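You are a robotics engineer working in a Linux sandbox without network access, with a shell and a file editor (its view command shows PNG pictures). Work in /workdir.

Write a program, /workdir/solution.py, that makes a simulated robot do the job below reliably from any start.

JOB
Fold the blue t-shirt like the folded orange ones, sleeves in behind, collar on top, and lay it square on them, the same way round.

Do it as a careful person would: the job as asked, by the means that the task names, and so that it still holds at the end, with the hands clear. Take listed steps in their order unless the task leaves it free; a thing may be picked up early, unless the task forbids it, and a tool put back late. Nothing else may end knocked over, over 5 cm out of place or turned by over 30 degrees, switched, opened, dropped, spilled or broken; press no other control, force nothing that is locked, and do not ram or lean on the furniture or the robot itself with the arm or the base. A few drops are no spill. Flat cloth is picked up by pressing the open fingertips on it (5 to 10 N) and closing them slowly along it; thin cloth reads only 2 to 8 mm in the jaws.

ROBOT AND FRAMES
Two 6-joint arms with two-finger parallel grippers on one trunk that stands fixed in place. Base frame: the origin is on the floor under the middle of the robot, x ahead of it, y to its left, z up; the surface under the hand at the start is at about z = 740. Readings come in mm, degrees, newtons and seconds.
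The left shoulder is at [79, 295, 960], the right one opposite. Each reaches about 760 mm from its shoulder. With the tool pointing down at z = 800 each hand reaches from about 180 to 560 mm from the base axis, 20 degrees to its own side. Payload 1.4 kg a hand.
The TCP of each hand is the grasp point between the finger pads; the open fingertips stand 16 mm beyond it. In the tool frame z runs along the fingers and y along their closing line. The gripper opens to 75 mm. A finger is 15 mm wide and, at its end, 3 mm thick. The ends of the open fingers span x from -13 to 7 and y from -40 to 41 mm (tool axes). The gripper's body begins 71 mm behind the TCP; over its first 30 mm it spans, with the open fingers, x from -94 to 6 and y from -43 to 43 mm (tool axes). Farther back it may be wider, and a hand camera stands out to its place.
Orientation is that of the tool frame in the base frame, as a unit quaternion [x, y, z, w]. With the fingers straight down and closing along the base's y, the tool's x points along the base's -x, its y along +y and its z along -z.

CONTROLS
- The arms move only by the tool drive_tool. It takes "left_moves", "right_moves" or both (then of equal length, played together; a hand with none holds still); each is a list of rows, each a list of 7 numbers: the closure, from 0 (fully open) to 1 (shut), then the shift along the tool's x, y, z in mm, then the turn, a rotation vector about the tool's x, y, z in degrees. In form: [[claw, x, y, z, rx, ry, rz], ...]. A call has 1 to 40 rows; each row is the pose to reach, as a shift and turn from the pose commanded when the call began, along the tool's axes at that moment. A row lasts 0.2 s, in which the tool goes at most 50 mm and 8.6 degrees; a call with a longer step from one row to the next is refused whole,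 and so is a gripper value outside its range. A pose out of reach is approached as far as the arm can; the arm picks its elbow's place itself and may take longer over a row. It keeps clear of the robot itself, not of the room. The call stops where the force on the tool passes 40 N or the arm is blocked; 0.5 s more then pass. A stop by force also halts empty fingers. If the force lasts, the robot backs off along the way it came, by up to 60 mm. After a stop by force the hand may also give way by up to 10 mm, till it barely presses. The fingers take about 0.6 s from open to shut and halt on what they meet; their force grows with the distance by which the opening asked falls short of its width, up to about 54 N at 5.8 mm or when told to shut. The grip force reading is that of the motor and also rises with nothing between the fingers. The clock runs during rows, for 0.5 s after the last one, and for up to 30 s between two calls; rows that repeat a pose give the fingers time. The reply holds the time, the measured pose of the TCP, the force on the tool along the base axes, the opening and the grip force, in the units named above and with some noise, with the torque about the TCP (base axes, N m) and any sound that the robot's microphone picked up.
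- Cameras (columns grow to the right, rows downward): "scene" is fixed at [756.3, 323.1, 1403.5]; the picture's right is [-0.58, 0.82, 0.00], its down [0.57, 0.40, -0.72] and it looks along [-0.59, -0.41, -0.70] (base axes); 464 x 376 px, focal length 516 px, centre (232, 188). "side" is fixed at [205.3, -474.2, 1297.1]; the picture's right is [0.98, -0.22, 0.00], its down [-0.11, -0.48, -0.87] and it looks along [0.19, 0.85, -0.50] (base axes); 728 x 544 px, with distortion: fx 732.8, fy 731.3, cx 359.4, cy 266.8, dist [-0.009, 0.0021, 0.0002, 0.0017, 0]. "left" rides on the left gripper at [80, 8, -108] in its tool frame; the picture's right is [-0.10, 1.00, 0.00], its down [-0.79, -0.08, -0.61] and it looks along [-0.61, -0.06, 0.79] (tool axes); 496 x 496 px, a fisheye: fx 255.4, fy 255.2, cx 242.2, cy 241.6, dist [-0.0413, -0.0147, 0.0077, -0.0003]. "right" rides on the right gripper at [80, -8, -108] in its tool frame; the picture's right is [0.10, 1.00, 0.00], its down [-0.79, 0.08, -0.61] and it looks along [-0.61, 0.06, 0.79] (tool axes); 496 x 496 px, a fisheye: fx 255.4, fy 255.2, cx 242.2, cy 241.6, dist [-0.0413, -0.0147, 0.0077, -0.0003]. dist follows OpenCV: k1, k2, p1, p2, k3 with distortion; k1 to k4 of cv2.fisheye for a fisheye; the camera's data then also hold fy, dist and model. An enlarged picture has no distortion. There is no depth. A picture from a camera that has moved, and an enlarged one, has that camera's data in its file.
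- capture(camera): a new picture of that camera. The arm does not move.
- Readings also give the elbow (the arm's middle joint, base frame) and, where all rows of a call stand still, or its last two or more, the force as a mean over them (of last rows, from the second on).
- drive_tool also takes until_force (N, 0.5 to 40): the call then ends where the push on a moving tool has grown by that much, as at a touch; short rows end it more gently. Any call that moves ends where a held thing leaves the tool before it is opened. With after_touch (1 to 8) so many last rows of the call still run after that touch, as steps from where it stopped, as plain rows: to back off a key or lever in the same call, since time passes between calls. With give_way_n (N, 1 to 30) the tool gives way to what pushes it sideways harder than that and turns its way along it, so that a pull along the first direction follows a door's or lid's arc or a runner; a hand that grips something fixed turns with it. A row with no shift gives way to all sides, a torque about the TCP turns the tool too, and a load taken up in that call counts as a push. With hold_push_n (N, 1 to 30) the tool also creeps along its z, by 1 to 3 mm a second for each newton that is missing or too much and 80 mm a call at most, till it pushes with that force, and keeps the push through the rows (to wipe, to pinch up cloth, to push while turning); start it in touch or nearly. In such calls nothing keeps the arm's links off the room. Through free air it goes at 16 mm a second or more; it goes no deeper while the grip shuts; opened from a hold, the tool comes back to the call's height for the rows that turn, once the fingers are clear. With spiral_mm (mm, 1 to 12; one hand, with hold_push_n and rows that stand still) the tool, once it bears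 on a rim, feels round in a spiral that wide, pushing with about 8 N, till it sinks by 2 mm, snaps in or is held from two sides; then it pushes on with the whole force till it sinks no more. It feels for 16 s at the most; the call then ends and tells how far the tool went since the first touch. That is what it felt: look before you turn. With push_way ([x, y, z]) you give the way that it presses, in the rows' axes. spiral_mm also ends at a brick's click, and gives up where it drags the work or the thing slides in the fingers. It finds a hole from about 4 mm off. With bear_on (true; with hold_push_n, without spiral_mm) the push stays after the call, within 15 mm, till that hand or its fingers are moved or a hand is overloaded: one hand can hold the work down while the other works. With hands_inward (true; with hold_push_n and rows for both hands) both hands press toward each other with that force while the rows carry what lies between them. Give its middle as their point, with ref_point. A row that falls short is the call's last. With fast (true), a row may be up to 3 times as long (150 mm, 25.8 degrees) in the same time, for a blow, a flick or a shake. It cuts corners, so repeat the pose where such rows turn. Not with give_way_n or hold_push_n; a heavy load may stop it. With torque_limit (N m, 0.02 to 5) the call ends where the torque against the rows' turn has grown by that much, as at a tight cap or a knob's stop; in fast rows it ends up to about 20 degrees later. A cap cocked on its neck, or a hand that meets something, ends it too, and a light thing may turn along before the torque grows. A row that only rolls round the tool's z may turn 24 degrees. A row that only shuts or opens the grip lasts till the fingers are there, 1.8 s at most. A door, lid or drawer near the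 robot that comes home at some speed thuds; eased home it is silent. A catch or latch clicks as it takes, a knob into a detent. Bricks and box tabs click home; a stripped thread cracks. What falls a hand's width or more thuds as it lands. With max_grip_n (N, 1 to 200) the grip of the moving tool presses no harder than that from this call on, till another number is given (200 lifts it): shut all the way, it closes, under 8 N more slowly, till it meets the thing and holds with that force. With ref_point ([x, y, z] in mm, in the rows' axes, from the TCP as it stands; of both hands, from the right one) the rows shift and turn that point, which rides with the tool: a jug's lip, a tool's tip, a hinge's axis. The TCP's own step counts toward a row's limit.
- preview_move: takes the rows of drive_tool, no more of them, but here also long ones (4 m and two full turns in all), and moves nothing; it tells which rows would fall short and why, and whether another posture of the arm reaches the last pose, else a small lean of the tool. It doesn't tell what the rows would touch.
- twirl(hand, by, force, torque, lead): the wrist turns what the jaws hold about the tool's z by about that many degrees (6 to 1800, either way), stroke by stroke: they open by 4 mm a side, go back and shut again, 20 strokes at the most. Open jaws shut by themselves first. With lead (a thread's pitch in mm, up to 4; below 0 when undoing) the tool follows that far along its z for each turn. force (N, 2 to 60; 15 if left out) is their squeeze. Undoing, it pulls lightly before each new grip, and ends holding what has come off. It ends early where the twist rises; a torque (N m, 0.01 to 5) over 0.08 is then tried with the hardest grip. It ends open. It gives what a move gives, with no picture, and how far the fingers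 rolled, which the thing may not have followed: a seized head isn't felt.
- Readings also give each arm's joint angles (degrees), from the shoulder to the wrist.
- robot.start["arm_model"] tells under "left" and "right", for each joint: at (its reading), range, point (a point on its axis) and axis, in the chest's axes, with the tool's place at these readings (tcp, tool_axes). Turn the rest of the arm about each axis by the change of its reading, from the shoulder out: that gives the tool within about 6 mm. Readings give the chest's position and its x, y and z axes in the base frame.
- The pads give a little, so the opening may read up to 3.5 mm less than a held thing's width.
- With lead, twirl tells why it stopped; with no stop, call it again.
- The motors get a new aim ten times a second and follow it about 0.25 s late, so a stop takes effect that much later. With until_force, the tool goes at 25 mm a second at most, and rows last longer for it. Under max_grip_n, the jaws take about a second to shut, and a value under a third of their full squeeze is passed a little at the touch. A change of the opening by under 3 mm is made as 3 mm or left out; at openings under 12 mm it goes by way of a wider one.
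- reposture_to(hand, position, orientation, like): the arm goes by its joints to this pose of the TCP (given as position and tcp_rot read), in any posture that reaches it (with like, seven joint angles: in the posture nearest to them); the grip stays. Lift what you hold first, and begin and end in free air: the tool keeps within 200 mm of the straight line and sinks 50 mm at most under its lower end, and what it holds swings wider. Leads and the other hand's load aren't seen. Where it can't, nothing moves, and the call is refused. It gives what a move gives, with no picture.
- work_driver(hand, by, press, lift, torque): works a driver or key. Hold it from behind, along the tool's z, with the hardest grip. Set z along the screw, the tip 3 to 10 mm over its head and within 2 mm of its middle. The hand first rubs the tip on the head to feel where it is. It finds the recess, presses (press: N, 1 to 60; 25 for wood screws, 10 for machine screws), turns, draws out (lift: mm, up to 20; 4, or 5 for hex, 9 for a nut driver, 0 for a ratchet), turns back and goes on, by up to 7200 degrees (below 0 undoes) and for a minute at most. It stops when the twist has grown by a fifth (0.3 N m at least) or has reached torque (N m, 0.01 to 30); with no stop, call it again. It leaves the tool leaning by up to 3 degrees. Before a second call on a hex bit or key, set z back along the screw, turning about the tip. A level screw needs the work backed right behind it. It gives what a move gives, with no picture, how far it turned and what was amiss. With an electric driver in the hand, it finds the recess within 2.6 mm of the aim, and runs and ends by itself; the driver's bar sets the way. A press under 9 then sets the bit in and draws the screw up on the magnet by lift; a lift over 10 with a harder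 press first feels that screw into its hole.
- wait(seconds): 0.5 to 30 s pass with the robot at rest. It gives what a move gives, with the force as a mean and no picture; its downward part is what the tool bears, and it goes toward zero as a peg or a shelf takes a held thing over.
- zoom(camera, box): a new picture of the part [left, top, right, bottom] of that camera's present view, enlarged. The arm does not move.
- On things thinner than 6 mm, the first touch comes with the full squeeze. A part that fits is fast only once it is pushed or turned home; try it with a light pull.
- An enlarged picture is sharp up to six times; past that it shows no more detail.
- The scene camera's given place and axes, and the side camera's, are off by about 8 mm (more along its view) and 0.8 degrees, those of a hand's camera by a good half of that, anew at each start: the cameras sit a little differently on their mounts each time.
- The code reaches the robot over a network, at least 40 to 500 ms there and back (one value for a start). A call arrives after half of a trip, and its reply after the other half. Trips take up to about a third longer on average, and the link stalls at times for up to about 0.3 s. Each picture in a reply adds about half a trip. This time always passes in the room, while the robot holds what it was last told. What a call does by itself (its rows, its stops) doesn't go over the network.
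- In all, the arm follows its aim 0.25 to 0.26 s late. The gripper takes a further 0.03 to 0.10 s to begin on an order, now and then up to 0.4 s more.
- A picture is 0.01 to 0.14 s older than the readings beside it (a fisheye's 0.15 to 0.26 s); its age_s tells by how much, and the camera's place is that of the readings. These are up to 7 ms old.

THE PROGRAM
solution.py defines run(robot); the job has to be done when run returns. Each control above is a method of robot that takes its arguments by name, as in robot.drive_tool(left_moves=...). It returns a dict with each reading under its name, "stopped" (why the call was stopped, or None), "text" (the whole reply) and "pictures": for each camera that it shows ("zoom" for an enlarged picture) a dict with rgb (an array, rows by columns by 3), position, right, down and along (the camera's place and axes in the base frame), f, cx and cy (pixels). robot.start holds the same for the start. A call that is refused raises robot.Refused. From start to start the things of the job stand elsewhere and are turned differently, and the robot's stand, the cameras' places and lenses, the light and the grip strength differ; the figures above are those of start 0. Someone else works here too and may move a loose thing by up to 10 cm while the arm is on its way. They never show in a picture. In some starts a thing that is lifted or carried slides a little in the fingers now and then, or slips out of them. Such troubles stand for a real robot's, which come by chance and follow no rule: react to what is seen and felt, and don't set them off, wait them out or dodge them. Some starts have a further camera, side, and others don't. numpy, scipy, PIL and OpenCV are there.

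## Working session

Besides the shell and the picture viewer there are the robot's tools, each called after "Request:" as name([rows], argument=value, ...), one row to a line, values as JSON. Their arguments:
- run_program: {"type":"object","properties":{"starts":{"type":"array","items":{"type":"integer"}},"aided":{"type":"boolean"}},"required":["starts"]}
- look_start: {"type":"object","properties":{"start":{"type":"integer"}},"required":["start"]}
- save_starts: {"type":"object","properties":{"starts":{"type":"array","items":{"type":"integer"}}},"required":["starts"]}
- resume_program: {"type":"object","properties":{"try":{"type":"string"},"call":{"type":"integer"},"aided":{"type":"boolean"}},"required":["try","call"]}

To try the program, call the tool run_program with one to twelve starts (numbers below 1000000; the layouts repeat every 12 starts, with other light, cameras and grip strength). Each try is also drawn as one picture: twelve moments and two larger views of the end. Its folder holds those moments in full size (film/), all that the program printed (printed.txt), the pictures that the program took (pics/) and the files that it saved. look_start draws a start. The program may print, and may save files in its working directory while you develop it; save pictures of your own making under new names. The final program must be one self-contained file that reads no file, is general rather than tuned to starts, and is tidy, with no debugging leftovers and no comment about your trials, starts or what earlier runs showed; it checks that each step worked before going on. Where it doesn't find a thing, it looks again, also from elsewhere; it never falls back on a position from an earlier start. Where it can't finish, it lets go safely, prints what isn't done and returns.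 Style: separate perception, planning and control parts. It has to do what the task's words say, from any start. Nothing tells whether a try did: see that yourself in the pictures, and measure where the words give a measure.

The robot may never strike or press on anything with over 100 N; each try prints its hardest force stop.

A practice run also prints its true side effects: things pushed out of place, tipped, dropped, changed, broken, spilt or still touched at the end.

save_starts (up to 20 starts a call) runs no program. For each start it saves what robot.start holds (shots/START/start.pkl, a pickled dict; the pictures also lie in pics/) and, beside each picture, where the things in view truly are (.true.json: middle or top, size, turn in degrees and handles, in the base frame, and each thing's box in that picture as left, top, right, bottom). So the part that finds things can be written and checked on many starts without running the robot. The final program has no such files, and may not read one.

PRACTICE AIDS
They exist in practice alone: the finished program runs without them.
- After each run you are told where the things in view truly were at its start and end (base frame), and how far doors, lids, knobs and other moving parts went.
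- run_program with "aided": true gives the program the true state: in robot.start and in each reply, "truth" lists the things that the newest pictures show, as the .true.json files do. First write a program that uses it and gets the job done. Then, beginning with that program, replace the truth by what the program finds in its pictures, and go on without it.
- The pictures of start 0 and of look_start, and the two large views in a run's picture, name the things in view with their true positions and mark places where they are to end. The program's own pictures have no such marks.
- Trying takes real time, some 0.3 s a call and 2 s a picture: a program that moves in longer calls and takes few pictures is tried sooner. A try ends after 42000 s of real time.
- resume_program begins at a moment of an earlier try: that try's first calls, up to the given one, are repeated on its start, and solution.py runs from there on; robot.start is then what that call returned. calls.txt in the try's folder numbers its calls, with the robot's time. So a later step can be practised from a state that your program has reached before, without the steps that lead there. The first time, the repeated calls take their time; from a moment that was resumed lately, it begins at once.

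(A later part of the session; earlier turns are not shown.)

```bash
cd /workdir; cat src/d_plan.py src/e_legs.py
```

```text
# ======================================================================================
# Planning: where the arms can be, and routes for both of them
# ======================================================================================

SHELF_LOW, SHELF_HIGH = np.array([-200.0, -437.0, 600.0]), np.array([163.0, 437.0, 862.0])
MAST, MAST_RADIUS, UPPER_ARM_RADIUS = np.array([-40.0, 0.0]), 27.0, 48.0
# Balls that wrap an arm: the link that carries each, its place from that link's end, and its radius.
BALLS = np.array([[1, 0, 0, 0, 51], [1, 0, 0, -100, 48], [2, -200, 0, -8, 34], [2, -155, -10, -3, 32], [2, -101, -5, 4, 27],
                  [2, -51, -11, -1, 27], [2, 12, -10, -3, 42], [3, 2, 3, -7, 38], [3, 64, 5, -1, 42],
                  [4, -10, 42, -76, 20], [4, -10, -51, -68, 16], [4, -88, 35, -84, 12], [4, -88, -52, -78, 12],
                  [4, -40, 0, -121, 30], [4, 33, 0, -123, 12], [4, 83, 8, -130, 18],
                  [4, -2, 35, -15, 12], [4, -7, -34, -18, 14]], float)
ABOVE_FINGERS = slice(0, -2)
BERTH = BALLS[:, 4] + np.r_[27, 6, 8, 15, 8, 4, 3, np.zeros(len(BALLS) - 7)]  # elbow and forearm need more from the other arm
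CLOSE_GAP = 170.0  # hands nearer to each other than this have to slope apart
PINCH_FORCE = 7.0


class Unreachable(Failure):
    """The arms cannot go where a plan wants them."""


def arm_balls(hand, q):
    points, axes = arm_chain(hand, q)
    links, places = BALLS[:, 0].astype(int), BALLS[:, 1:4] * [1, SIDE[hand], 1]
    return points[..., links, :] + (axes[..., links, :, :] @ places[..., None])[..., 0]


def body_gap(hand, balls):
    """How far an arm keeps from the shelf that carries it, from the mast and from its own upper arm."""
    shelf = norm(np.maximum(np.maximum(SHELF_LOW - balls, balls - SHELF_HIGH), 0))
    gaps = np.minimum(shelf, norm(balls[..., :2] - MAST) - MAST_RADIUS)
    out, way = balls - shoulder(hand), balls[..., :1, :] - shoulder(hand)
    share = np.clip((out * way).sum(-1) / (way * way).sum(-1), -0.4, 1)
    own = np.where(BALLS[:, 0] > 2, norm(out - share[..., None] * way) - UPPER_ARM_RADIUS, np.inf)
    return (np.minimum(gaps, own) - BALLS[:, 4]).min(-1)


def arms_gap(left, right):
    squares = ((left ** 2).sum(-1)[..., :, None] + (right ** 2).sum(-1)[..., None, :]
               - 2 * left @ np.swapaxes(right, -1, -2))
    return (np.sqrt(np.maximum(squares, 0)) - BERTH[:, None] - BERTH).min((-1, -2))


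def lean_share(height):
    """How much of a slope may go into leaning: none for a pinch, little near the table."""
    return np.clip(height / 120, 0.3, 1.0) if height else 0.0


def sloping(hand, points, yaws, slopes, share):
    """Poses whose fingers slope away from the shoulder."""
    off = np.radians(outward(hand, points) - yaws)
    tilts = slopes * (np.cos(off) if share else 1.0)
    return np.stack(np.broadcast_arrays(*np.moveaxis(points, -1, 0), yaws, tilts, share * slopes * np.sin(off)), -1)


@dataclass
class Stance:
    """Poses of a hand at one place, with what each costs and the balls round the arm as it touches and as it presses."""
    poses: np.ndarray
    costs: np.ndarray
    balls: np.ndarray


class Space:
    """Tells how much room the arms have: in their joints, from the robot, the table and the pile."""

    def __init__(self, calibration, pile=None):
        self.calibration, self.pile = calibration, pile
        self.caution = 0.0  # added to the room between the arms, after the robot has found it too little

    def room(self, hand, poses, push=0.0):
        """Margins of one arm, scaled so that 0 is just enough and 5 is ample, and the balls round it."""
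        joints = joints_for(hand, poses)
        readings = joints - self.calibration.errors[hand][:6]
        if push:
            joints = readings = readings + yielding(hand, joints, push)
        balls = arm_balls(hand, (joints + readings) / 2)
        below = balls[..., 2] - TABLE_Z + 8 * push
        if self.pile:
            below = np.minimum(below, np.maximum(below - PILE_HEIGHT, self.pile.outside(balls)))
        gaps = [(body_gap(hand, arm_balls(hand, readings)) - 4) / 2,
                ((below - BALLS[:, 4])[..., ABOVE_FINGERS].min(-1) - 4) / 2]
        return np.concatenate([joint_margins(readings) - 2, np.stack(gaps, -1)], -1), balls

    def margins(self, poses):
        """All margins for poses of both hands, which stand side by side in the last axis but one."""
        (left, left_balls), (right, right_balls) = (self.room(hand, poses[..., i, :]) for i, hand in enumerate(HANDS))
        return np.concatenate([left, right, (arms_gap(left_balls, right_balls)[..., None] - 6) / 4], -1)

    def ground(self, place):
        return PILE_HEIGHT if self.pile and self.pile.outside(place) < 5 else 0.0

    def settle(self, hand, place, height, yaw):
        """The pose at this place and yaw that slopes just enough to leave the arm room."""
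        slopes = np.arange(0.0, 86.0, 5.0)
        poses = sloping(hand, at_height(place, height), natural_yaw(hand, place, yaw), slopes, lean_share(height))
        return poses[np.argmax(np.minimum(self.room(hand, poses)[0].min(-1), 9) - slopes / 30)]

    def settle_both(self, places, height, yaws, wished_tilts):
        """Likewise for two hands so near that they could meet. A change of tilt wrings the cloth, and worse if the
        fingers turn away from the other hand; a lean only bends it."""
        tilts, leans = (a.ravel() for a in np.meshgrid(np.arange(-50.0, 81, 5), lean_share(height) * np.arange(-70.0, 71, 7)))
        stances = []
        for hand, place, other, yaw, wish in zip(HANDS, places, places[::-1], yaws, wished_tilts):
            poses = np.stack(np.broadcast_arrays(*at_height(place, height), yaw, tilts, leans), -1)
            margins, balls = self.room(hand, poses)
            inward = (tilts - wish) * np.sign(heading(yaw) @ (other - place))
            costs = (np.maximum(inward / 30, -inward / 15) ** 2 + (leans / 70) ** 2
                     + (np.maximum(7 - margins.min(-1), 0) / 3) ** 2 + np.maximum(2 - margins.min(-1), 0) ** 2)
            best = np.argsort(costs)[:130]
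            stances.append(Stance(poses[best], costs[best], balls[best]))
        left, right = stances
        costs = left.costs[:, None] + right.costs + (np.maximum(36 - arms_gap(left.balls[:, None], right.balls), 0) / 14) ** 2
        i, j = np.unravel_index(costs.argmin(), costs.shape)
        return {"left": left.poses[i], "right": right.poses[j]}

    def stance(self, hand, place, closing, play, wish=None, slide=(0.0, 0.0), tilt=0.0):
        """The ways to pinch at `place`, closing within `play` of `closing`; those near the yaw `wish` and `tilt` cost less."""
        turns = np.arange(-play, play + 1, 10.0 if play > 15 else 5.0)
        senses, turns, tilts = (a.ravel() for a in np.meshgrid([-90, 90], turns, np.arange(0, 46, 5.0)))
        ground = self.ground(place)
        poses = sloping(hand, at_height(place, ground), natural_yaw(hand, place, closing + senses + turns), 0, 0)
        poses[:, TILT] = tilts
        (free, balls), (pressed, pressed_balls) = self.room(hand, poses), self.room(hand, poses, PINCH_FORCE)
        least = np.minimum(free, pressed).min(-1)
        if any(slide):
            least = np.minimum(least, self.room(hand, poses - np.r_[slide, 0, 0, 0, 0])[0].min(-1))
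        if self.pile and not ground:
            least = np.minimum(least, (self.pile.outside(balls[:, -2:]).min(-1) - 14) / 2)
        costs = abs(tilts - tilt) / 45 + (turns / (play + 10)) ** 2 + np.maximum(6 - least, 0) / 4
        if wish is not None:
            costs += np.clip(abs(wrap(poses[:, YAW] - wish)) - play, 0, 70) / 40
        good = np.nonzero(least > 1.5)[0]
        good = good[np.argsort(costs[good])[:140]]
        return Stance(poses[good], costs[good], np.stack([balls[good], pressed_balls[good]], 1))

    def together(self, places, closings, play, wishes=(None, None), slide=(0.0, 0.0), tilts=(0.0, 0.0)):
        """The cost and the poses of the best way for both hands to pinch at once; no poses if there is none."""
        left, right = (self.stance(*asked, play, wish, slide, tilt)
                       for *asked, wish, tilt in zip(HANDS, places, closings, wishes, tilts))
        gaps = arms_gap(left.balls[:, None], right.balls).min(-1)
        costs = np.where(gaps > 8 + self.caution, left.costs[:, None] + right.costs + np.maximum(25 - gaps, 0) / 12, np.inf)
        if not np.isfinite(costs).any():
            return np.inf, None
        i, j = np.unravel_index(costs.argmin(), costs.shape)
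        return costs[i, j], {"left": left.poses[i], "right": right.poses[j]}


class Reach:
    """A table of the room that an arm has, by place and direction, in the best of some poses."""

    GRID, STEP = Grid((-210, -1020), (840, 1050), 30.0), 15.0

    def __init__(self, space, hand, poses_for, push=0.0):
        ways = np.arange(0.0, 360.0 + self.STEP, self.STEP)
        near = abs(norm(self.GRID.points - shoulder(hand)[:2]) - 480) < 350
        self.table = np.full((*self.GRID.shape, len(ways)), -30.0)
        for poses in poses_for(self.GRID.points[near][:, None], ways):
            self.table[near] = np.maximum(self.table[near], space.room(hand, poses, push)[0].min(-1))

    def cost(self, places, *ways):
        """Nothing where the arm has ample room in one of these directions, and much where it has none."""
        cells = np.moveaxis(self.GRID.to_cells(np.atleast_2d(places)), -1, 0)[::-1]
        margin = np.max([ndimage.map_coordinates(self.table, np.broadcast_arrays(*cells, way % 360 / self.STEP),
                                                 order=1, mode="nearest") for way in ways], 0)
        return np.maximum(6 - margin, 0) / 5 + 1.5 * np.clip(2.5 - margin, 0, 12)


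@functools.lru_cache(None)
def holding_reach(calibration, hand, height):
    """The reach, by yaw, of a hand that holds cloth at this height or pinches it on the table."""
    def poses_for(places, yaws):
        for slope in (0.0, 15.0, 30.0, 45.0, 60.0) if height < 100 else (40.0, 60.0, 80.0):
            yield sloping(hand, at_height(places, height), yaws, slope, lean_share(height))

    return Reach(Space(calibration), hand, poses_for, 0.0 if height else PINCH_FORCE)


ROW_SECONDS = 0.2
TURN_SPEED, LADEN_TURN_SPEED = 100.0, 60.0  # degrees per second; the soft wrists trail in quick turns


def lifted(pose, by):
    return pose + [0, 0, by, 0, 0, 0]


def placed(pose, place, height):
    return np.r_[at_height(place, height), pose[3:]]


@dataclass
class Row:
    """Both hands' poses, openings and downward pushes at the end of one row of the drive."""
    poses: np.ndarray
    widths: np.ndarray
    pushes: np.ndarray


class Route:
    """A path of both hands, put together leg by leg; `rows` bends it to where the arms can be."""

    def __init__(self, space, start):
        self.space = space
        self.wish, self.slack, self.legs = [start.poses], [np.zeros((2, 6))], []
        self.widths, self.pushes = start.widths.copy(), np.zeros(2)

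    def end(self, hand):
        return self.wish[-1][HANDS.index(hand)]

    def jaws(self, hands, width, push=0.0):
        """The opening and the push for the legs that follow."""
        for hand in hands:
            self.widths[HANDS.index(hand)], self.pushes[HANDS.index(hand)] = width, push

    def move(self, goals, speed=300.0, exact=False):
        """Straight to `goals`, in one row at least; the turn of the tools may give unless `exact`."""
        start = self.wish[-1]
        goal = np.array([goals.get(hand, self.end(hand)) for hand in HANDS])
        count = int(max(norm(goal[:, :3] - start[:, :3]).max() / 40, abs(goal - start)[:, 3:].max() / 12)) + 1
        for poses in np.linspace(start, goal, count + 1)[1:]:
            self.wish.append(poses)
            self.slack.append(np.array([self._slack(pose, width, push > 0 or (exact and hand in goals))
                                        for hand, pose, width, push in zip(HANDS, poses, self.widths, self.pushes)]))
        self.legs.append((len(self.wish) - 1 - count, len(self.wish), speed, self.widths.copy(), self.pushes.copy()))

    def shift(self, hands, by, speed=300.0, exact=False):
        self.move({hand: self.end(hand) + np.r_[by, 0, 0, 0] for hand in hands}, speed, exact)

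    def pause(self, rows):
        for _ in range(rows):
            self.legs.append((len(self.wish) - 1, len(self.wish), 1.0, self.widths.copy(), self.pushes.copy()))

    @staticmethod
    def _slack(pose, width, exact):
        """How far a pose may stray: a hand that holds cloth keeps its place, a low one its level."""
        if exact:
            return np.zeros(6)
        aloft = np.clip((pose[2] - TABLE_Z - 20) / 120, 0, 1)
        shift = 30.0 * max(aloft - 0.6, 0) / 0.4 if width > 0 else 0.0
        return np.array([shift, shift, shift / 2, 6 + 9 * aloft, 8 + 14 * aloft, 0.5 + 20 * aloft])

    def _bend(self):
        """The poses nearest to the wished ones that leave the arms room, changing smoothly."""
        wish, slack = np.array(self.wish), np.array(self.slack)
        count = len(wish)
        steps = sparse.kron(sparse.diags([1.0, -1.0], [0, 1], (count - 1, count)), sparse.eye(12))
        steps = steps @ sparse.diags((slack / [8, 8, 8, 5, 5, 5]).ravel())
        keep = sparse.eye(12 * count) + steps.T @ steps
        probes = np.r_[np.zeros((1, 12)), 0.01 * np.eye(12)].reshape(13, 1, 2, 6)
        x, best = np.zeros_like(wish), (-np.inf, wish)
        for attempt in range(24):
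            margins = self.space.margins(wish + slack * (x + probes))
            least = margins[0][slack.any((1, 2))].min(initial=9.0)
            best = max(best, (least, wish + slack * x), key=lambda found: found[0])
            if least > 3.5 or (attempt > 9 and best[0] > 1.5):
                break
            wants = 1.5 * np.logaddexp(0, 5 - margins)
            slopes = np.moveaxis(wants[1:] - wants[0], 0, -1) / 0.01
            blocks = np.swapaxes(slopes, 1, 2) @ slopes
            curvature = keep + sparse.bsr_matrix((blocks, np.arange(count), np.arange(count + 1)))
            step = spsolve(curvature.tocsc(), keep @ x.ravel() + (slopes * wants[0][..., None]).sum(1).ravel())
            x -= np.clip(step.reshape(x.shape), -0.8, 0.8) * (1.0 if attempt < 6 else 0.5)
        return best

    def possible(self):
        return self._bend()[0] > 0.5

    def rows(self):
        least, poses = self._bend()
        if least < 0:
            raise Unreachable("the arms have no room for this move")
        rows = []
        for first, end, speed, widths, pushes in self.legs:
            leg = poses[first:end]
            steps = np.diff(leg, axis=0)
            turn_speed = TURN_SPEED if widths.any() or norm(leg[0, 0, :3] - leg[0, 1, :3]) > CLOSE_GAP else LADEN_TURN_SPEED
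            seconds = np.maximum(norm(steps[..., :3]) / speed, norm(steps[..., 3:]) / turn_speed).max(-1, initial=1e-6)
            clock = np.r_[0.0, np.cumsum(seconds)]
            for moment in np.linspace(0, clock[-1], int(clock[-1] / ROW_SECONDS) + 2)[1:]:
                pose = [np.interp(moment, clock, track) for track in leg.reshape(-1, 12).T]
                rows.append(Row(np.reshape(pose, (2, 6)), widths, pushes))
        return rows


# ======================================================================================
# Planning: the legs of looking, pinching, carrying and letting go
# ======================================================================================

QUICK, BRISK, GENTLE, CREEP = 470.0, 235.0, 120.0, 47.0  # mm per second
WIDE, NARROW = 75.0, 55.0  # openings for pinching a corner and a fold
GRIP = NARROW / 2  # cloth that a pinch takes up on either side
RUN_UP = 32.0  # how far from the pile a pushing hand comes down
TAUT = 10.0  # by so much the soft arms are told to spread beyond the cloth between them
FOLDED_LENGTH = 241.0
HALF_HANG = FOLDED_LENGTH - WIDE / 2
SWEEP = [(25, -15, 80, 85, 90, 0), (5, -10, 85, 80, 70, 35), (10, 30, 60, 72, 90, -35), (-10, 15, 95, 55, 110, 0),
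         (-60, -14, 85, 85, 90, -15), (35, 5, 85, 78, 100, 20)]  # joint angles from which to see the whole table


def survey_pose(hand, target):
    """High up and tipped so that the hand's camera has a clear view of the table toward `target`."""
    turn = min(-SIDE[hand] * outward(hand, target), 34.0)
    return pose_at(hand, np.array([turn, -16.0, 85.0, 85.0, 90.0, 0.0]))


def parked(hand):
    """Out of the other arm's way."""
    return survey_pose(hand, shoulder(hand)[:2] + heading(15 * SIDE[hand]))


def overlook_pose(space, hand, target):
    """The pose from which the hand's camera sees all round `target` clear of the fingers, and most steeply."""
    way = outward(hand, target)
    radii, heights, tilts = (a.ravel() for a in np.meshgrid(np.arange(150, 620, 25), np.arange(180, 470, 40),
                                                            np.arange(0, 61, 10)))
    poses = sloping(hand, at_height(shoulder(hand)[:2] + radii[:, None] * heading(way), heights), way, tilts, 0)
    (seat, lens), axes = space.calibration.mounts[hand], axes_of(poses)
    lenses = (poses[:, :3] + axes @ seat)[:, None]
    rays = at_height(Rectangle(target, way, 350, 350).corners(), PILE_HEIGHT) - lenses
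    seen = rays @ axes @ lens
    down = np.degrees(np.arctan2(seen[..., 1], seen[..., 2]))
    at_shelf = lenses + rays * (SHELF_HIGH[2] - lenses[..., 2:]) / rays[..., 2:]
    behind_shelf = np.minimum(SHELF_HIGH - at_shelf, at_shelf - SHELF_LOW)[..., :2].min(-1)
    costs = (np.maximum(abs(down + 28) - 20, 0).max(1) + 10 * unit(rays.mean(1))[:, 2]
             + np.maximum(behind_shelf, 0).max(1) / 4 + np.maximum(6 - space.room(hand, poses)[0].min(-1), 0) ** 2)
    return poses[costs.argmin()]


@dataclass
class Span:
    """The line between the hands, or many such: its middle, the way it faces, its length and the hands' yaws on it."""
    middle: np.ndarray
    angle: float
    gap: float
    yaws: tuple = (0.0, 0.0)
    limit: float = 105.0  # how far a hand's yaw follows the line, from the way its arm points
    floor: float = 0.0  # the height of what lies under it
    tilts: tuple = (0.0, 0.0)  # of the hands, as they pinched
    toes: tuple = (0.0, 0.0)  # by so much more the fingers slope toward each other aloft, which keeps the cloth from flaring

    @classmethod
    def between(cls, left, right):
        return cls((left + right) / 2, bearing(left - right) - 90, norm(left - right))

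    @classmethod
    def held_by(cls, poses):
        span = cls.between(*(poses[hand][:2] for hand in HANDS))
        return replace(span, yaws=tuple(poses[hand][YAW] - span.angle for hand in HANDS),
                       tilts=tuple(poses[hand][TILT] for hand in HANDS))

    @property
    def skews(self):
        """By how much each hand's fingers are turned from the line, their inner side ahead."""
        return wrap(np.add(self.yaws, 90), 180) * [1, -1]

    def place(self, hand, ahead=0.0):
        out = heading(self.angle)
        return self.middle + np.asarray(ahead)[..., None] * out + SIDE[hand] * self.gap / 2 * left_of(out)

    def moved(self, ahead=0.0, wider=0.0):
        return replace(self, middle=self.middle + ahead * heading(self.angle), gap=self.gap + wider)

    def pick(self, index):
        return replace(self, middle=self.middle[index], angle=self.angle[index])

    def poses(self, space, height):
        places = [self.place(hand) for hand in HANDS]
        yaws = [natural_yaw(hand, place, self.angle + yaw, self.limit) for hand, place, yaw in zip(HANDS, places, self.yaws)]
        if self.gap < CLOSE_GAP:
            toes = np.clip((height - 50) / 110, 0, 1) * np.sin(np.radians(self.yaws)) * self.toes * [-1, 1]
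            return space.settle_both(places, self.floor + height, yaws, self.tilts + toes)
        return {hand: space.settle(hand, place, self.floor + height, yaw) for hand, place, yaw in zip(HANDS, places, yaws)}


def withdrawn(hand, pose, rise):
    """Higher by `rise`, and nearer to the shoulder if the arm is stretched."""
    out = pose[:2] - shoulder(hand)[:2]
    return pose + np.r_[-unit(out) * np.clip(norm(out) - 480, 0, rise), rise, 0, 0, 0]


def add_touch(route, poses, width, hover=100.0):
    """Down onto the cloth with open jaws, and press."""
    route.jaws(poses, width)
    route.move({hand: lifted(pose, hover) for hand, pose in poses.items()}, QUICK)
    route.move({hand: lifted(pose, 30) for hand, pose in poses.items()}, BRISK)
    route.move(poses, CREEP, exact=True)
    for share in (0.5, 1.0):
        route.jaws(poses, width, share * PINCH_FORCE)
        route.pause(1)


def add_pinch(route, poses, width, slide=(0.0, 0.0)):
    """Press and shut, sliding by `slide` to end at the poses. A hand that the other arm reaches over comes in low."""
    slide = np.r_[slide, 0, 0, 0, 0]
    starts = {hand: pose - slide for hand, pose in poses.items()}
    if len(poses) > 1 and arms_gap(*(route.space.room(hand, starts[hand])[1] for hand in HANDS)) < 45:
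        near, far = sorted(HANDS, key=lambda hand: poses[hand][0])
        aside = starts[near] + [-10, 120 * SIDE[near], 0, 0, 0, 0]
        route.jaws(HANDS, width)
        route.move({near: lifted(aside, 130), far: lifted(starts[far], 150)}, QUICK)
        route.move({near: lifted(aside, 60), far: lifted(starts[far], 90)}, BRISK)
        add_touch(route, starts, width, 45.0)
    else:
        add_touch(route, starts, width)
    for step in range(5):
        route.jaws(poses, width * (1 - step / 4), PINCH_FORCE + 0.5 * (step % 2))
        route.move({hand: pose + slide * min(step + 1, 4) / 4 for hand, pose in starts.items()}, exact=True)
    route.pause(1)
    route.jaws(poses, 0.0)


def add_lift(route, height, wider=-4.0, toes=(0.0, 0.0)):
    """Straight up with what both hands have pinched."""
    route.shift(HANDS, [0, 0, 60], BRISK)
    held = replace(Span.held_by({hand: route.end(hand) for hand in HANDS}), limit=180.0, toes=toes)
    route.move(held.moved(wider=wider).poses(route.space, height), BRISK)


def add_carry(route, span, height, speed):
    """Bring what both hands have lifted to `span`, turning it on the way."""
    start, low = Span.held_by({hand: route.end(hand) for hand in HANDS}), route.end("left")[2] - TABLE_Z
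    end = Span.held_by(span.poses(route.space, height))
    turn = wrap(end.angle - start.angle)
    rolls = np.add(end.yaws, end.angle) - np.add(start.yaws, start.angle) - turn
    for share in (0.25, 0.5, 0.75, 1.0):
        now = Span(start.middle + share * (span.middle - start.middle), start.angle + share * turn,
                   span.gap, start.yaws + share * rolls, 180.0, 0.0, start.tilts + share * np.subtract(end.tilts, start.tilts))
        route.move(now.poses(route.space, low + (span.floor + height - low) * min(1.5 * share, 1)), speed)


def add_shakes(route, span, height, count=2):
    here = span.poses(route.space, height)
    for ahead in (55, -55) * count:
        route.move({hand: placed(here[hand], span.place(hand, ahead), height) for hand in HANDS}, 600.0)


def add_lay(route, span, travel, hang, rest, clearance=40.0):
    """Let the hanging cloth's end touch down `travel` ahead of `span`, draw it out from there and let go."""
    way = np.sign(travel)
    route.move(span.moved(travel).poses(route.space, hang + clearance), 1.5 * BRISK)
    route.pause(2)
    for ahead, height, speed in ((travel, hang, 200), (travel - 80 * way, hang - 50, 200), (55 * way, 50, 215), (0, rest, GENTLE)):
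        route.move(span.moved(ahead).poses(route.space, height), speed)
    add_release(route, HANDS, -way * heading(span.angle))


def add_tuck(route, span, way):
    """Raise the pinched fold toward the body, which lies `way` of it, till the wing hangs; then lay it on the wing."""
    for ahead, height, speed in ((23, 75, BRISK), (73, 140, BRISK), (154, 176, BRISK), (154, 176, 0), (154, 136, BRISK),
                                 (48, 48, 190), (-2, 10, GENTLE)):
        if speed:
            route.move(span.moved(way * ahead, 12).poses(route.space, height), speed)
        else:
            route.pause(2)
    add_release(route, HANDS, -way * heading(span.angle))


def add_halving(route, lay):
    """Lift the strip by its middle and lay it down doubled."""
    add_lift(route, HALF_HANG - 10, TAUT, lay.span.toes)
    add_carry(route, lay.span.moved(lay.travel), HALF_HANG + 30, BRISK)
    add_lay(route, lay.span, lay.travel, HALF_HANG, 15, 30)


def add_stacking(route, held, lay, hang):
    """Peel the folded shirt off the table by its fold, and lay it on the pile, its collar first."""
    for ahead, height in ((15, 55), (70, 130), (130, hang - 15)):
        route.move(held.moved(ahead, TAUT).poses(route.space, height), BRISK)
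    add_carry(route, lay.span.moved(lay.travel - 20), hang + 25, BRISK)
    add_lay(route, lay.span, lay.travel, hang, 15, 15)


def backed(pose):
    """The pose of a shoving hand before it meets the pile."""
    return pose + np.concatenate([RUN_UP * heading(pose[..., YAW]), 0 * pose[..., 2:]], -1)


def add_probe(route, hand, pose, width):
    """One hand comes down beside the pile and presses on the table."""
    route.jaws([hand], width)
    route.move({hand: route.space.settle(hand, pose[:2], 130, pose[YAW]), OTHER[hand]: parked(OTHER[hand])}, QUICK)
    add_touch(route, {hand: pose}, width, 45.0)


def add_shove(route, hand, poses):
    """The fingers skim the table, push the pile's lowest shirt through the poses and draw back."""
    route.move({hand: backed(poses[0])}, CREEP, exact=True)
    for pose in poses:
        route.move({hand: pose}, 70.0, exact=True)
    route.pause(2)
    last = backed(poses[-1]) + [0, 0, 0, 0, 6, 0]
    route.move({hand: lifted(last, 10)}, GENTLE)
    route.move({hand: route.space.settle(hand, last[:2], 130, last[YAW])}, BRISK)


def add_tow(route, hand, stops):
    """Draw the pinched edge through `stops`, each a place, a height and the way in which the edge then leads."""
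    yaw = route.end(hand)[YAW] - stops[0][2]
    for place, height, way in stops[1:]:
        route.move({hand: route.space.settle(hand, place, height, natural_yaw(hand, place, yaw + way, 105))}, 140.0)
    add_release(route, [hand], heading(stops[-1][2]))


def add_release(route, hands, away, width=40.0, sweep=35.0):
    """Open so that the inner finger stays put, and stroke the held edge down with it."""
    for opening, slide in ((0.0, width / 4), (width / 2, width / 4), (width, 0.0)):
        route.jaws(hands, opening)
        route.shift(hands, np.r_[slide * away, 0])
    route.shift(hands, np.r_[sweep * away, 0], 2 * CREEP)
    route.shift(hands, [0, 0, 30], BRISK)
    route.move({hand: withdrawn(hand, route.end(hand), 60) for hand in hands}, 1.5 * BRISK)


def add_lowering(route, hand, span):
    """One hand, alone with the hanging shirt, draws it down along the span so that each hand can reach one end."""
    route.jaws([OTHER[hand]], OPENING)
    route.move({OTHER[hand]: parked(OTHER[hand])}, QUICK)
    far, near = span.place(OTHER[hand], 70), span.place(hand, 70)
    for place, height, speed in ((route.end(hand)[:2], 400, BRISK), (far, 470, BRISK), (far, 400, BRISK),
                                 (near + 40 * unit(far - near), 60, BRISK), (near, 25, GENTLE)):
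        out = place - shoulder(hand)[:2]
        place = shoulder(hand)[:2] + unit(out) * np.clip(norm(out), 280, 590)
        route.move({hand: route.space.settle(hand, place, height, natural_yaw(hand, place, route.end(hand)[YAW], 30))}, speed)
    route.jaws([hand], OPENING)
    route.pause(2)
    route.move({hand: withdrawn(hand, route.end(hand), 100)}, BRISK)
```

```bash
cd /workdir; cat src/a_base.py src/f_pile.py
```

```text
"""Fold the blue t-shirt like the orange ones and lay it square on their pile."""
import contextlib
import functools
import itertools
from dataclasses import dataclass, replace

import cv2
import numpy as np
from scipy import ndimage, sparse
from scipy.optimize import least_squares
from scipy.sparse.linalg import spsolve
from scipy.spatial.transform import Rotation

# Lengths are in mm and angles in degrees, in the base frame, unless said otherwise.
HANDS = ("left", "right")
SIDE = {"left": 1.0, "right": -1.0}
OTHER = {"left": "right", "right": "left"}
TABLE_Z = 740.0


class Failure(Exception):
    """A step of the job could not be done."""


# ======================================================================================
# Geometry and the arm's kinematics
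# ======================================================================================

def unit(v):
    v = np.asarray(v, float)
    return v / np.maximum(np.linalg.norm(v, axis=-1, keepdims=True), 1e-9)


def norm(v):
    return np.linalg.norm(v, axis=-1)


def heading(angle):
    return np.stack([np.cos(np.radians(angle)), np.sin(np.radians(angle))], -1)


def bearing(v):
    v = np.asarray(v)
    return np.degrees(np.arctan2(v[..., 1], v[..., 0]))


def wrap(angle, period=360.0):
    return (angle + period / 2) % period - period / 2


def left_of(v):
    return np.stack([-v[..., 1], v[..., 0]], -1)


def at_height(xy, height):
    """The points that lie `height` above the table at xy."""
    xy = np.asarray(xy, float)
    return np.stack(np.broadcast_arrays(xy[..., 0], xy[..., 1], TABLE_Z + height), -1)


def rot_about(axis, angle):
    i, j = (axis + 1) % 3, (axis + 2) % 3
    matrix = np.zeros(np.shape(angle) + (3, 3))
    matrix[..., axis, axis] = 1.0
    matrix[..., i, i] = matrix[..., j, j] = np.cos(np.radians(angle))
    matrix[..., j, i] = np.sin(np.radians(angle))
    matrix[..., i, j] = -matrix[..., j, i]
    return matrix


rot_x, rot_y, rot_z = (functools.partial(rot_about, axis) for axis in range(3))


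def rot_vector(vector):
    return cv2.Rodrigues(np.radians(np.asarray(vector, float)))[0]


def turn_between(first, second):
    """Rotation vector from one orientation to another, in the axes of the first."""
    return Rotation.from_matrix(first.T @ second).as_rotvec(degrees=True)


TOOL_DOWN = np.diag([-1.0, 1.0, -1.0])
FINGERTIP, OPENING = 16.0, 75.0
LINKS = np.array([[20.0, 0, 0], [0, 0, 264.0], [245.0, 0, 60.0], [0, 0, -74.0], [44.0, 0, 166.3 + FINGERTIP]])
JOINT_LOW = np.array([-148.0, -88.0, 33.0, -88.0, 2.0, -120.0])
JOINT_HIGH = np.array([173.0, 118.0, 175.0, 88.0, 178.0, 120.0])
JOINT_STIFFNESS = np.array([80.0, 80.0, 80.0, 10.0, 10.0, 10.0])  # N m per radian

# A hand's pose is six numbers: the fingertips' place, then `yaw`, `tilt` and `lean`. The fingers
# slope by `tilt` toward `yaw` and close across it; with no `lean` both tips are equally high.
YAW, TILT, LEAN = 3, 4, 5


def shoulder(hand):
    return np.array([60.0, 300.0 * SIDE[hand], 960.0])


def axes_of(pose):
    return rot_z(pose[..., YAW]) @ rot_x(pose[..., LEAN]) @ rot_y(-pose[..., TILT]) @ TOOL_DOWN


def outward(hand, places):
    return bearing(np.asarray(places)[..., :2] - shoulder(hand)[:2])


def natural_yaw(hand, place, yaw, limit=180.0):
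    """The yaw, give or take full turns, that is nearest to the way the arm points, and at most `limit` off it."""
    return outward(hand, place) + np.clip(wrap(yaw - outward(hand, place)), -limit, limit)


def pose_at(hand, q):
    tip, axes = tool_frame(hand, q)
    yaw, lean, tilt = Rotation.from_matrix(axes @ TOOL_DOWN).as_euler("ZXY", degrees=True)
    return np.r_[tip, natural_yaw(hand, tip, yaw), -tilt, lean]


def arm_chain(hand, q):
    """Places of shoulder, elbow, forearm end, wrist and fingertips, and the axes of the links that end there."""
    q = np.moveaxis(q, -1, 0)
    axes = [rot_z(-SIDE[hand] * q[0])]
    for angle in (q[1], q[2] - 90, q[3] - 90):
        axes.append(axes[-1] @ rot_y(angle))
    axes.append(axes[-1] @ rot_x(SIDE[hand] * (q[4] - 90)) @ rot_z(SIDE[hand] * q[5]) @ TOOL_DOWN)
    axes = np.stack(axes, -3)
    return shoulder(hand) + np.cumsum((axes @ LINKS[..., None])[..., 0], -2), axes


def tool_frame(hand, q):
    points, axes = arm_chain(hand, q)
    return points[..., -1, :], axes[..., -1, :, :]


def joints_for(hand, pose):
    """Joint angles that give these poses; where the arm is too short, its elbow is overstretched."""
    axes = axes_of(pose)
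    wrist = pose[..., :3] - axes @ LINKS[4] - shoulder(hand)
    azimuth = bearing(wrist)
    m = rot_z(-azimuth) @ axes @ TOOL_DOWN
    pitch = np.arctan2(m[..., 0, 2], m[..., 2, 2])
    out = norm(wrist[..., :2]) - LINKS[0, 0] - LINKS[3, 2] * np.sin(pitch)
    up = wrist[..., 2] - LINKS[3, 2] * np.cos(pitch)
    upper_arm, forearm = norm(LINKS[1:3])
    cosine = (out ** 2 + up ** 2 - upper_arm ** 2 - forearm ** 2) / (2 * upper_arm * forearm)
    bend = np.arccos(np.clip(cosine, -1, 0.99)) - np.clip(2 * (cosine - 0.99), 0, 1.5)
    lean = np.arctan2(out, up) - np.arctan2(forearm * np.sin(bend), upper_arm + forearm * np.cos(bend))
    elbow = bend + np.arctan2(LINKS[2, 2], LINKS[2, 0])
    swing, roll = -np.arcsin(np.clip(m[..., 1, 2], -1, 1)), np.arctan2(m[..., 1, 0], m[..., 1, 1])
    q = np.degrees(np.stack([-np.radians(azimuth), lean, elbow, pitch - lean - elbow, swing, roll], -1))
    return wrap(q * [SIDE[hand], 1, 1, 1, SIDE[hand], SIDE[hand]] + [0, 0, 0, 180, 90, 0])


def joint_margins(q):
    """How many degrees each joint keeps from its ends, and the elbow from being stretched."""
    return np.minimum(q - JOINT_LOW, JOINT_HIGH - q)


def bent_joints(hand, q, offsets):
    """Where the links stand when the motors read q: off by `offsets` and sagging a little."""
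    points, _ = arm_chain(hand, q)
    out = (points - shoulder(hand))[:, :2] @ heading(-SIDE[hand] * q[0])
    wrist_load = out[3:].mean()
    sag = [0.0, 0.5e-3 * (out[1] + 2 * wrist_load - 3 * out[0]),
           0.7e-3 * (wrist_load - out[1]), 2.0e-3 * (wrist_load - out[2]), 0.0, 0.0]
    return q + offsets + sag


def yielding(hand, q, push):
    """By how much the soft joints must be overdriven for the fingertips to push down with `push` (N)."""
    points, axes = arm_chain(hand, q)
    pitch = axes[..., 0, :, 1]
    turns = np.stack([0 * pitch, pitch, pitch, pitch, SIDE[hand] * axes[..., 3, :, 0],
                      -SIDE[hand] * axes[..., 4, :, 2]], -2)
    levers = points[..., 4:, :] - points[..., [0, 0, 1, 2, 3, 3], :]
    return np.degrees((np.cross(levers, [0, 0, -push]) * turns).sum(-1) / 1000.0 / JOINT_STIFFNESS)


# ======================================================================================
# Planning: pushing the pile to where both hands reach over it, and back
# ======================================================================================

FINGER_FACE, SHOVE_LAG = 7.0, 12.0  # from the fingertips' middle to their flat side; how far they trail when pushing
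FRICTION_RADII = np.array([75.0, 115.0])  # between which the pile's friction on the table acts
TIP_STROKE = 110.0  # how far a single tip may push before the next look


def cheapest(costs, extra, limit=200):
    """The index at which the costs, with an `extra` cost that is dear to reckon, are least, and that total."""
    best = (int(np.argmin(costs)), np.inf)
    for index in np.argsort(costs)[:limit]:
        if costs[index] >= best[1]:
            break
        best = min(best, (index, costs[index] + extra(index)), key=lambda found: found[1])
    return best


def overhang(table, points, margin=10.0):
    return (np.maximum(table.outside(points) + margin, 0) / 50) ** 2


def crowding(boxes, other, margin=25.0):
    corners = other.corners().reshape(4, *[1] * np.ndim(boxes.angle), 2)
    gap = np.minimum(other.outside(boxes.corners()).min(0), boxes.outside(corners).min(0))
    return (np.maximum(margin - np.minimum(gap, other.outside(boxes.centre)), 0) / 16) ** 2


def misplacement(boxes, home):
    """One where the boxes are as far from home as they may be left."""
    return np.hypot(norm(boxes.centre - home.centre) / 28, wrap(boxes.angle - home.angle) / 17)


def leading_with(box, turn):
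    """The box as it is moved: its length runs toward the edge that lies `turn` (quarter turns, in degrees) from its top."""
    sides = (box.width, box.length) if turn % 180 else (box.length, box.width)
    return Rectangle(box.centre, box.angle + turn, *sides)


def shoved(box, drift, bend, run):
    """Where a box gets to on an arc that sets off `drift` beside its length and curves by `bend` radians a mm."""
    turn = np.degrees(bend * run)
    chord = run * np.sinc(turn / 360)
    return replace(box, centre=box.centre + chord[..., None] * heading(box.angle + drift + turn / 2), angle=box.angle + turn)


def push_offsets(box, drift, bend):
    """Between which places, left of its rear side's middle, a push has to act for the box to follow that arc."""
    return -np.multiply.outer(FRICTION_RADII ** 2, bend) - box.length / 2 * np.sin(np.radians(drift))


@dataclass(frozen=True)
class Pusher:
    """A way to push: with both fingers, which steer, or with a single leaning tip, which reaches farther."""
    hand: str
    width: float
    tilt: float
    lean: float
    cost: float

    def poses(self, places, ways):
        yaws = natural_yaw(self.hand, places, ways + 180)
        off = outward(self.hand, places) - yaws
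        if self.lean:
            yaws = yaws + np.sign(off) * np.clip(abs(off) - 105, 0, 35)
        return np.stack(np.broadcast_arrays(*np.moveaxis(at_height(places, 0.0), -1, 0), yaws, self.tilt,
                                            self.lean * np.sign(off)), -1)

    @functools.lru_cache(None)
    def reach(self, calibration):
        return Reach(Space(calibration), self.hand, lambda places, ways: [self.poses(places, ways)])


PUSHERS = [Pusher(hand, *kind) for hand in HANDS for kind in
           ((OPENING, -14, 0, 0.0), (OPENING, -8, 0, 0.4), (0, -12, 10, 1.0), (0, -12, 22, 1.5), (0, -12, 33, 3.0))]


@dataclass
class Shove:
    """A push on the side of the pile that `turn` leads away from, `offset` left of its middle."""
    pile: Rectangle
    turn: float
    pusher: Pusher
    offset: float
    drift: float
    bend: float
    run: float

    def _after(self, run):
        return shoved(leading_with(self.pile, self.turn), self.drift, self.bend, run)

    @property
    def stroke(self):
        return self.run / np.ceil(self.run / TIP_STROKE) if self.pusher.lean else self.run

    @property
    def goal(self):
        return leading_with(self._after(self.run), -self.turn)

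    @property
    def end(self):
        return leading_with(self._after(self.stroke), -self.turn)

    @property
    def poses(self):
        boxes = self._after(np.linspace(0, self.stroke + SHOVE_LAG, int(self.stroke / 40) + 2))
        return self.pusher.poses(boxes.point(-boxes.length / 2 - FINGER_FACE, self.offset), boxes.angle)


class PileMover:
    """Finds a short series of pushes that leaves the pile well placed."""

    DRIFT, BEND, RUN = np.meshgrid(np.arange(-18.0, 19, 6), np.linspace(-1 / 180, 1 / 180, 15), np.arange(0.0, 620, 15))

    def __init__(self, calibration):
        self.calibration = calibration

    def _efforts(self, pile, turn, garment):
        """Where each arc takes the pile and what it costs, and a function that gives the shove along one of them."""
        boxes = shoved(leading_with(pile, turn), self.DRIFT, self.BEND, self.RUN)
        acts = push_offsets(boxes, self.DRIFT[..., :1], self.BEND[..., :1])
        ways = [(pusher, acts.mean(0) + shift) for pusher in PUSHERS for shift in ((0,) if pusher.lean else (-22, 0, 22))]
        costs = np.full((len(ways), *self.RUN.shape), np.inf)
        for cost, (pusher, offset) in zip(costs, ways):
            reach, first = pusher.reach(self.calibration), boxes.pick(np.s_[:, :, :1])
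            landing = first.point(-boxes.length / 2 - FINGER_FACE - RUN_UP, offset[..., None])
            start = reach.cost(landing, first.angle) + (100 * (garment.outside(landing) < 45) if garment else 0)
            start += 100 * (abs(offset) > boxes.width / 2 - 25 - pusher.width / 2)
            if start.min() < 1.5:
                room = np.maximum(reach.cost(boxes.point(-boxes.length / 2, offset[..., None]), boxes.angle), start)
                room = np.maximum.accumulate(room, -1)
                steering = 0.3 * self.RUN / TIP_STROKE if pusher.lean else (((acts - offset) / 30) ** 4).max(0)
                cost[:] = np.where(room < 1.5, room + pusher.cost + steering, np.inf)
        trouble = 20 * overhang(self.calibration.table, boxes.corners(), 0).sum(0) + (crowding(boxes, garment) if garment else 0)
        efforts = (costs.min(0) + np.maximum.accumulate(trouble, -1) - trouble[..., :1] + np.where(self.RUN, 0.7, np.inf)
                   + self.RUN / 300 + (self.DRIFT / 20) ** 2 + (self.BEND * 200) ** 2)

        def shove(index):
            arc = np.unravel_index(index, self.RUN.shape)
            pusher, offset = ways[costs[(slice(None), *arc)].argmin()]
            return Shove(pile, turn, pusher, offset[arc[:2]][0], self.DRIFT[arc], self.BEND[arc], self.RUN[arc])

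        ends = leading_with(boxes, -turn)
        return replace(ends, centre=ends.centre.reshape(-1, 2), angle=ends.angle.ravel()), efforts.ravel(), shove

    def plan(self, pile, goal_cost, garment=None, depth=2, extra=lambda end: 0.0):
        """The least cost of pushes and of where they leave the pile, with an `extra` cost of that place; and the pushes."""
        series = [(goal_cost(pile).item(), 0.0, pile, [])]
        front = series[:]
        for _ in range(depth):
            front = sorted((longer for old in front for longer in self._extended(*old[1:], goal_cost, garment, 200 // len(front))),
                           key=lambda found: found[0])
            series, front = series + front, front[:1] + front[1::len(front) // 24 + 1]
        index, cost = cheapest(np.array([found[0] for found in series]), lambda i: extra(series[i][2]), 150)
        return cost, series[index][3]

    def _extended(self, spent, pile, shoves, goal_cost, garment, count):
        """The best ways to go on with one more push on each side, no two of which end alike."""
        for turn in (90, -90, 0, 180):
            ends, efforts, shove = self._efforts(pile, turn, garment)
            arcs = np.nonzero(efforts < 12)[0]
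            totals = spent + efforts[arcs] + goal_cost(ends.pick(arcs))
            order = np.argsort(totals)
            cells = np.round(np.c_[ends.centre[arcs] / 25, ends.angle[arcs] / 8])[order]
            for k in order[np.sort(np.unique(cells, axis=0, return_index=True)[1])[:count]]:
                yield totals[k], spent + efforts[arcs[k]], ends.pick(arcs[k]), shoves + [shove(arcs[k])]

    def homing(self, pile, home, garment=None, depth=2):
        return self.plan(pile, lambda piles: 2.5 * misplacement(piles, home) ** 2, garment, depth)
```

```bash
cd /workdir; cat dev/gal2.py dev/mk32.py dev/short.py dev/ed.py dev/chain.py; python3 dev/short.py 033 60 63 | cut -c1-200 | head -80
```

```text
"gallery of cached masks (masks2.pkl) with fit and chosen holds: gal2.py size cols pattern..."
import sys,re;sys.path.insert(0,'/workdir/dev')
from mk32 import *
def draw(r):
    S=surv(r);L=Lie(S,r['laid']);k=size/760;im=np.full((size,size,3),255,np.uint8)
    Q=lambda P:np.round(size/2-k*(np.asarray(P)-S.centre)[...,::-1]).astype(np.int32)
    cv2.fillPoly(im,[Q(S.outline)],(240,200,160));cv2.polylines(im,[Q(L.spread.on_table(SHIRT))],True,(0,0,255) if L.known else (190,190,190),1)
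    if S.print_centre is not None: cv2.circle(im,tuple(Q(S.print_centre).tolist()),int(k*np.sqrt(S.print_area/3.14))+1,(0,220,255),-1)
    if r['T'] is not None:
        for p,n in zip(r['T'],'HhsSN'): cv2.putText(im,n,tuple((Q(p)+[-4,4]).tolist()),0,.4,(0,0,0),1)
    H=sorted(possible_holds(L,r['laid']),key=lambda h:h.cost)
    if H: cv2.line(im,*map(tuple,Q(H[0].spots).tolist()),(0,150,0),2)
    t=re.search(r'(\d+)_start(\d+)/look_(\d+)',r['f']).groups();l=r['laid']
    cv2.putText(im,f'{t[1]}.{t[2]} {L.spread.score:.0f} '+(f'{H[0].kind[:3]} {H[0].cost:.1f}' if H else ''),(2,12),0,.42,(0,0,0),1)
    if l: cv2.putText(im,f'g{norm(l.ends[0]-l.ends[1]):.0f} {l.thicknesses[0]:.1f} {l.thicknesses[1]:.1f} a{S.area/1000:.0f}',(2,size-5),0,.4,(0,0,0),1)
    im[-1]=0;im[:,-1]=0;return im
if __name__=='__main__':
    size,cols=map(int,sys.argv[1:3]);R=[r for r in pickle.load(open('/workdir/dev/masks2.pkl','rb')) if any(re.search(p,r['f']) for p in sys.argv[3:])]
    with Pool(2) as p: I=p.map(draw,R)
    while len(I)%cols: I.append(0*I[0])
    cv2.imwrite('/tmp/m.png',np.vstack([np.hstack(I[i:i+cols]) for i in range(0,len(I),cols)]));print(len(R))
"cache of masks for spread looks: mk32.py pattern -> masks2.pkl (appends)"
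import sys,re;sys.path.insert(0,'/workdir/dev')
from looks import *
import trial;trial.said=lambda *a:0
from multiprocessing import Pool
def one(f):
    try: S,T,d=load(f)
    except Exception as e: return None
    if not S.found or d['heights']!=FLAT: return None
    del S.pictures;S.shape=None;m=S.mask;S.mask=np.packbits(m);g=S.grid;S.grid=None
    return dict(f=f,S=S.__dict__,shape=m.shape,T=T,laid=d['laid'],table=d['table'],pile=d['pile'])
def surv(r):
    S=object.__new__(trial._Survey);S.__dict__.update(r['S']);c=r['table'].corners();S.grid=Grid(np.maximum(c.min(0)-60,[-250,-1100]),np.minimum(c.max(0)+60,[1100,1100]),CELL)
    S.mask=np.unpackbits(S.mask)[:np.prod(r['shape'])].reshape(r['shape'])>0;S.shape=Shape(S.grid,S.mask);return S
if __name__=='__main__':
    R=pickle.load(open('masks2.pkl','rb')) if os.path.exists('masks2.pkl') else [];have={r['f'] for r in R}
    with Pool(2) as p: R+=[r for r in p.map(one,[f for f in sorted(glob.glob(f'/workdir/runs/{sys.argv[1]}/look_*blue.pkl')) if f not in have]) if r]
    pickle.dump(R,open('masks2.pkl','wb'));print(len(R))
"one line per step: short.py run starts..."
import sys,re
for st in sys.argv[2:]:
    print('==',st);line=''
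    for l in open(f'/workdir/runs/{sys.argv[1]}_start{st}/log.txt'):
        if not l.startswith('>> '): continue
        l=l[3:].strip();w=l.split()
        if w[0]=='STEP':
            if line: print(line)
            line=f'{w[3]} {w[1]}'
        elif w[0]=='LOOK' and 'blue' in w[1]: line+=f' #{w[1][:2]}'
        elif w[0]=='lie' and ' fit' not in line: line+=f' fit{w[2]}{"U" if w[-1]=="True" else "d"}'
        elif w[0]=='HOLD': line+=f' {w[1][:4]} {w[2]} r{w[4]} g{w[6]} '+re.search(r'\] \S+ (-?\d+)',l).group(1)
        elif w[0]=='pinch': line+=' P'+'/'.join(re.findall(r'\], ([\d.]+)\)',l))
        elif w[0]=='taut': line+=f' ->{w[-1]}'
        elif w[0].endswith('_flaw'): line+=f' {w[0][:-5]} {w[1]} '+re.search(r'w (\[.*?\])',l).group(1).replace(', ',' ')+' '+l[l.index('out'):]
        elif w[0]=='PRINT': line+=' !'+' '.join(w[1:])[:70]
        elif w[0] in('tow','shove','DONE','TIMEOUT','FAILED','NO'): line+=' '+' '.join(w[:1 if w[0] in('tow','shove') else 6])
    print(line)
def sub(path, old, new, count=1):
    path='/workdir/src/'+path if '/' not in path else path
    s=open(path).read(); assert old in s, (path, old[:70]); open(path,'w').write(s.replace(old,new,count))
def cut(path, start, end, new):
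    path='/workdir/src/'+path if '/' not in path else path
    s=open(path).read(); a=s.index(start); b=s.index(end,a) if end else len(s); open(path,'w').write(s[:a]+new+s[b:])
"planned chain per layout: chain.py layouts..."
from geo import *
ST.update({n%12:sorted(glob.glob(f'/workdir/runs/033_start{n}/state_*'))[0][14:-4] for n in(60,61,62,63,64,66,67,69,70,71)})
def pp(P): return ' '.join(str(f0(P[h][[0,1,3,4,5]])) for h in HANDS)
def one(n):
    out=[];P,d=planner(ST[n]);t=time.time();B=P.berth;sp=P.space
    out.append(f'== {n} pile {rect(sp.pile)} cost {P.stacking_cost(sp.pile).item():.1f} berth {rect(B)} {P.stacking_cost(B).item():.1f} ({time.time()-t:.0f}s)')
    for collar in HANDS:
        for trail in(1,-1):
            lay=P.lay(Hold('fold',0,None,None,346.,np.zeros(2)),425.,trail,collar);mid,up=lay.span.moved(trail*(TOP_FOLD-GRIP)).middle,lay.span.angle+90*SIDE[collar]
            c,poses=across_pinch(sp,Span(mid,up,120.));line=f'  {collar[0]} {trail:2} lay {f0(lay.span.middle)} {lay.span.angle:.0f} {lay.travel:.0f} c{lay.cost:.1f} M1 {c:.1f}'
            if poses and trail==-1 and os.environ.get("FULL"):
                H=Span.held_by(poses);L=P.packet_lay(H,205.);line+=f' {pp(poses)} s{f0(H.skews)}\n       packet {f0(L.span.middle)} {L.span.angle:.0f} {L.travel:.0f} c{L.cost:.1f} toes {f0(L.span.toes)} start {pp(L.span.moved(L.travel).poses(sp,HALF_HANG+30))}'
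                S2=Space(sp.calibration,B);c,D=across_pinch(S2,replace(L.span.moved(-5),gap=122.),True)
                if D:
                    H=Span.held_by(D);H=replace(H,toes=stacking_toes(H,20),middle=B.point(-80,0),angle=B.angle,floor=41,gap=132.)
                    line+=f'\n       D {c:.1f} {pp(D)} s{f0(H.skews)} start {pp(H.moved(210).poses(S2,220))} end {pp(H.poses(S2,15))}'
            out.append(line+(" "+pp(poses) if poses and not os.environ.get("FULL") else ""))
    return '\n'.join(out)
if __name__=='__main__':
    from multiprocessing import Pool
    with Pool(2) as p:
        for x in p.imap(one,map(int,sys.argv[1:])): print(x)
== 60
28 spread #02 fit302d outl 7.3 r0 g170 385 P3.0/7.5 ->168
44 spread #03 fit343d outl 5.5 r0 g311 385 P7.5/4.6 ->326
58 spread #04 fit146U outl 5.3 r0 g293 385 P4.8/8.3 ->306
74 spread #05 fit291d outl 6.2 r0 g188 385 P4.5/5.0 ->179
90 spread #06 fit257U outl 6.0 r0 g203 385 P3.7/6.2 ->325
108 spread #07 fit460d outl 4.3 r0 g417 385 P8.0/3.8 ->433
122 spread #08 fit697d outl 3.5 r0 g279 385 P5.6/8.5 ->319
138 spread #09 fit353d outl 5.7 r0 g307 385 P7.5/5.4 ->358
154 spread #10 fit397d outl 5.0 r0 g284 385 P5.8/7.0 ->288
168 spread #11 fit339d outl 5.6 r0 g338 385 P4.6/11.4 ->331
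182 spread #12 fit607d seam 4.3 r0 g324 407 P3.5/7.0 ->341
196 spread #13 fit630U fold 1.7 r0 g383 -371 P3.5/4.6 ->444
212 tuck #14 fit918U !flaws [ 0.3 0.1 0.3 0.3 0.2 0. -0. ] 104 101 P4.6/3.8
222 halve #15 strip 0.38 [200 199 192 188 191] out 7 fill 0.94 print [71, -4] P5.4/7.2
232 stack #16 packet 2.37 [169 209 246 264 229] out 28 fill 0.77 print [-41, -30] TIMEOUT
== 63
28 spread #02 fit299d outl 7.1 r0 g175 350 P3.3/7.5 ->405
50 spread #03 fit240U outl 5.7 r0 g281 350 P5.7/7.5 ->459
70 spread #04 fit439d outl 4.2 r0 g410 350 P4.5/8.4 ->483
86 spread #05 fit262d outl 4.5 r1 g172 350 P5.4/7.5 NO ROOM point 17/22 L3 -19.7 !spread: the arms have no room for this move
96 spread #06 fit350d outl 6.2 r1 g287 350 P3.6/5.1 ->284
110 spread #07 fit476d outl 4.5 r1 g333 350 P2.4/6.9 ->343
124 spread #08 fit445d outl 4.8 r0 g400 350 P4.5/6.6 ->468
140 spread #09 fit626d outl 3.9 r0 g279 350 P3.9/5.1 ->379
158 spread #10 fit333U outl 5.9 r0 g321 350 P7.8/8.7 ->363
176 spread #11 fit341U outl 6.1 r0 g209 350 P6.9/4.8 ->225
190 spread #12 fit353d outl 5.9 r0 g432 350 P9.0/3.6 ->404
206 spread #13 fit511d outl 4.4 r0 g204 350 P3.9/4.2 ->324
224 spread #14 fit375U outl 3.0 r0 g332 350 P3.9/7.2 ->372 TIMEOUT
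```

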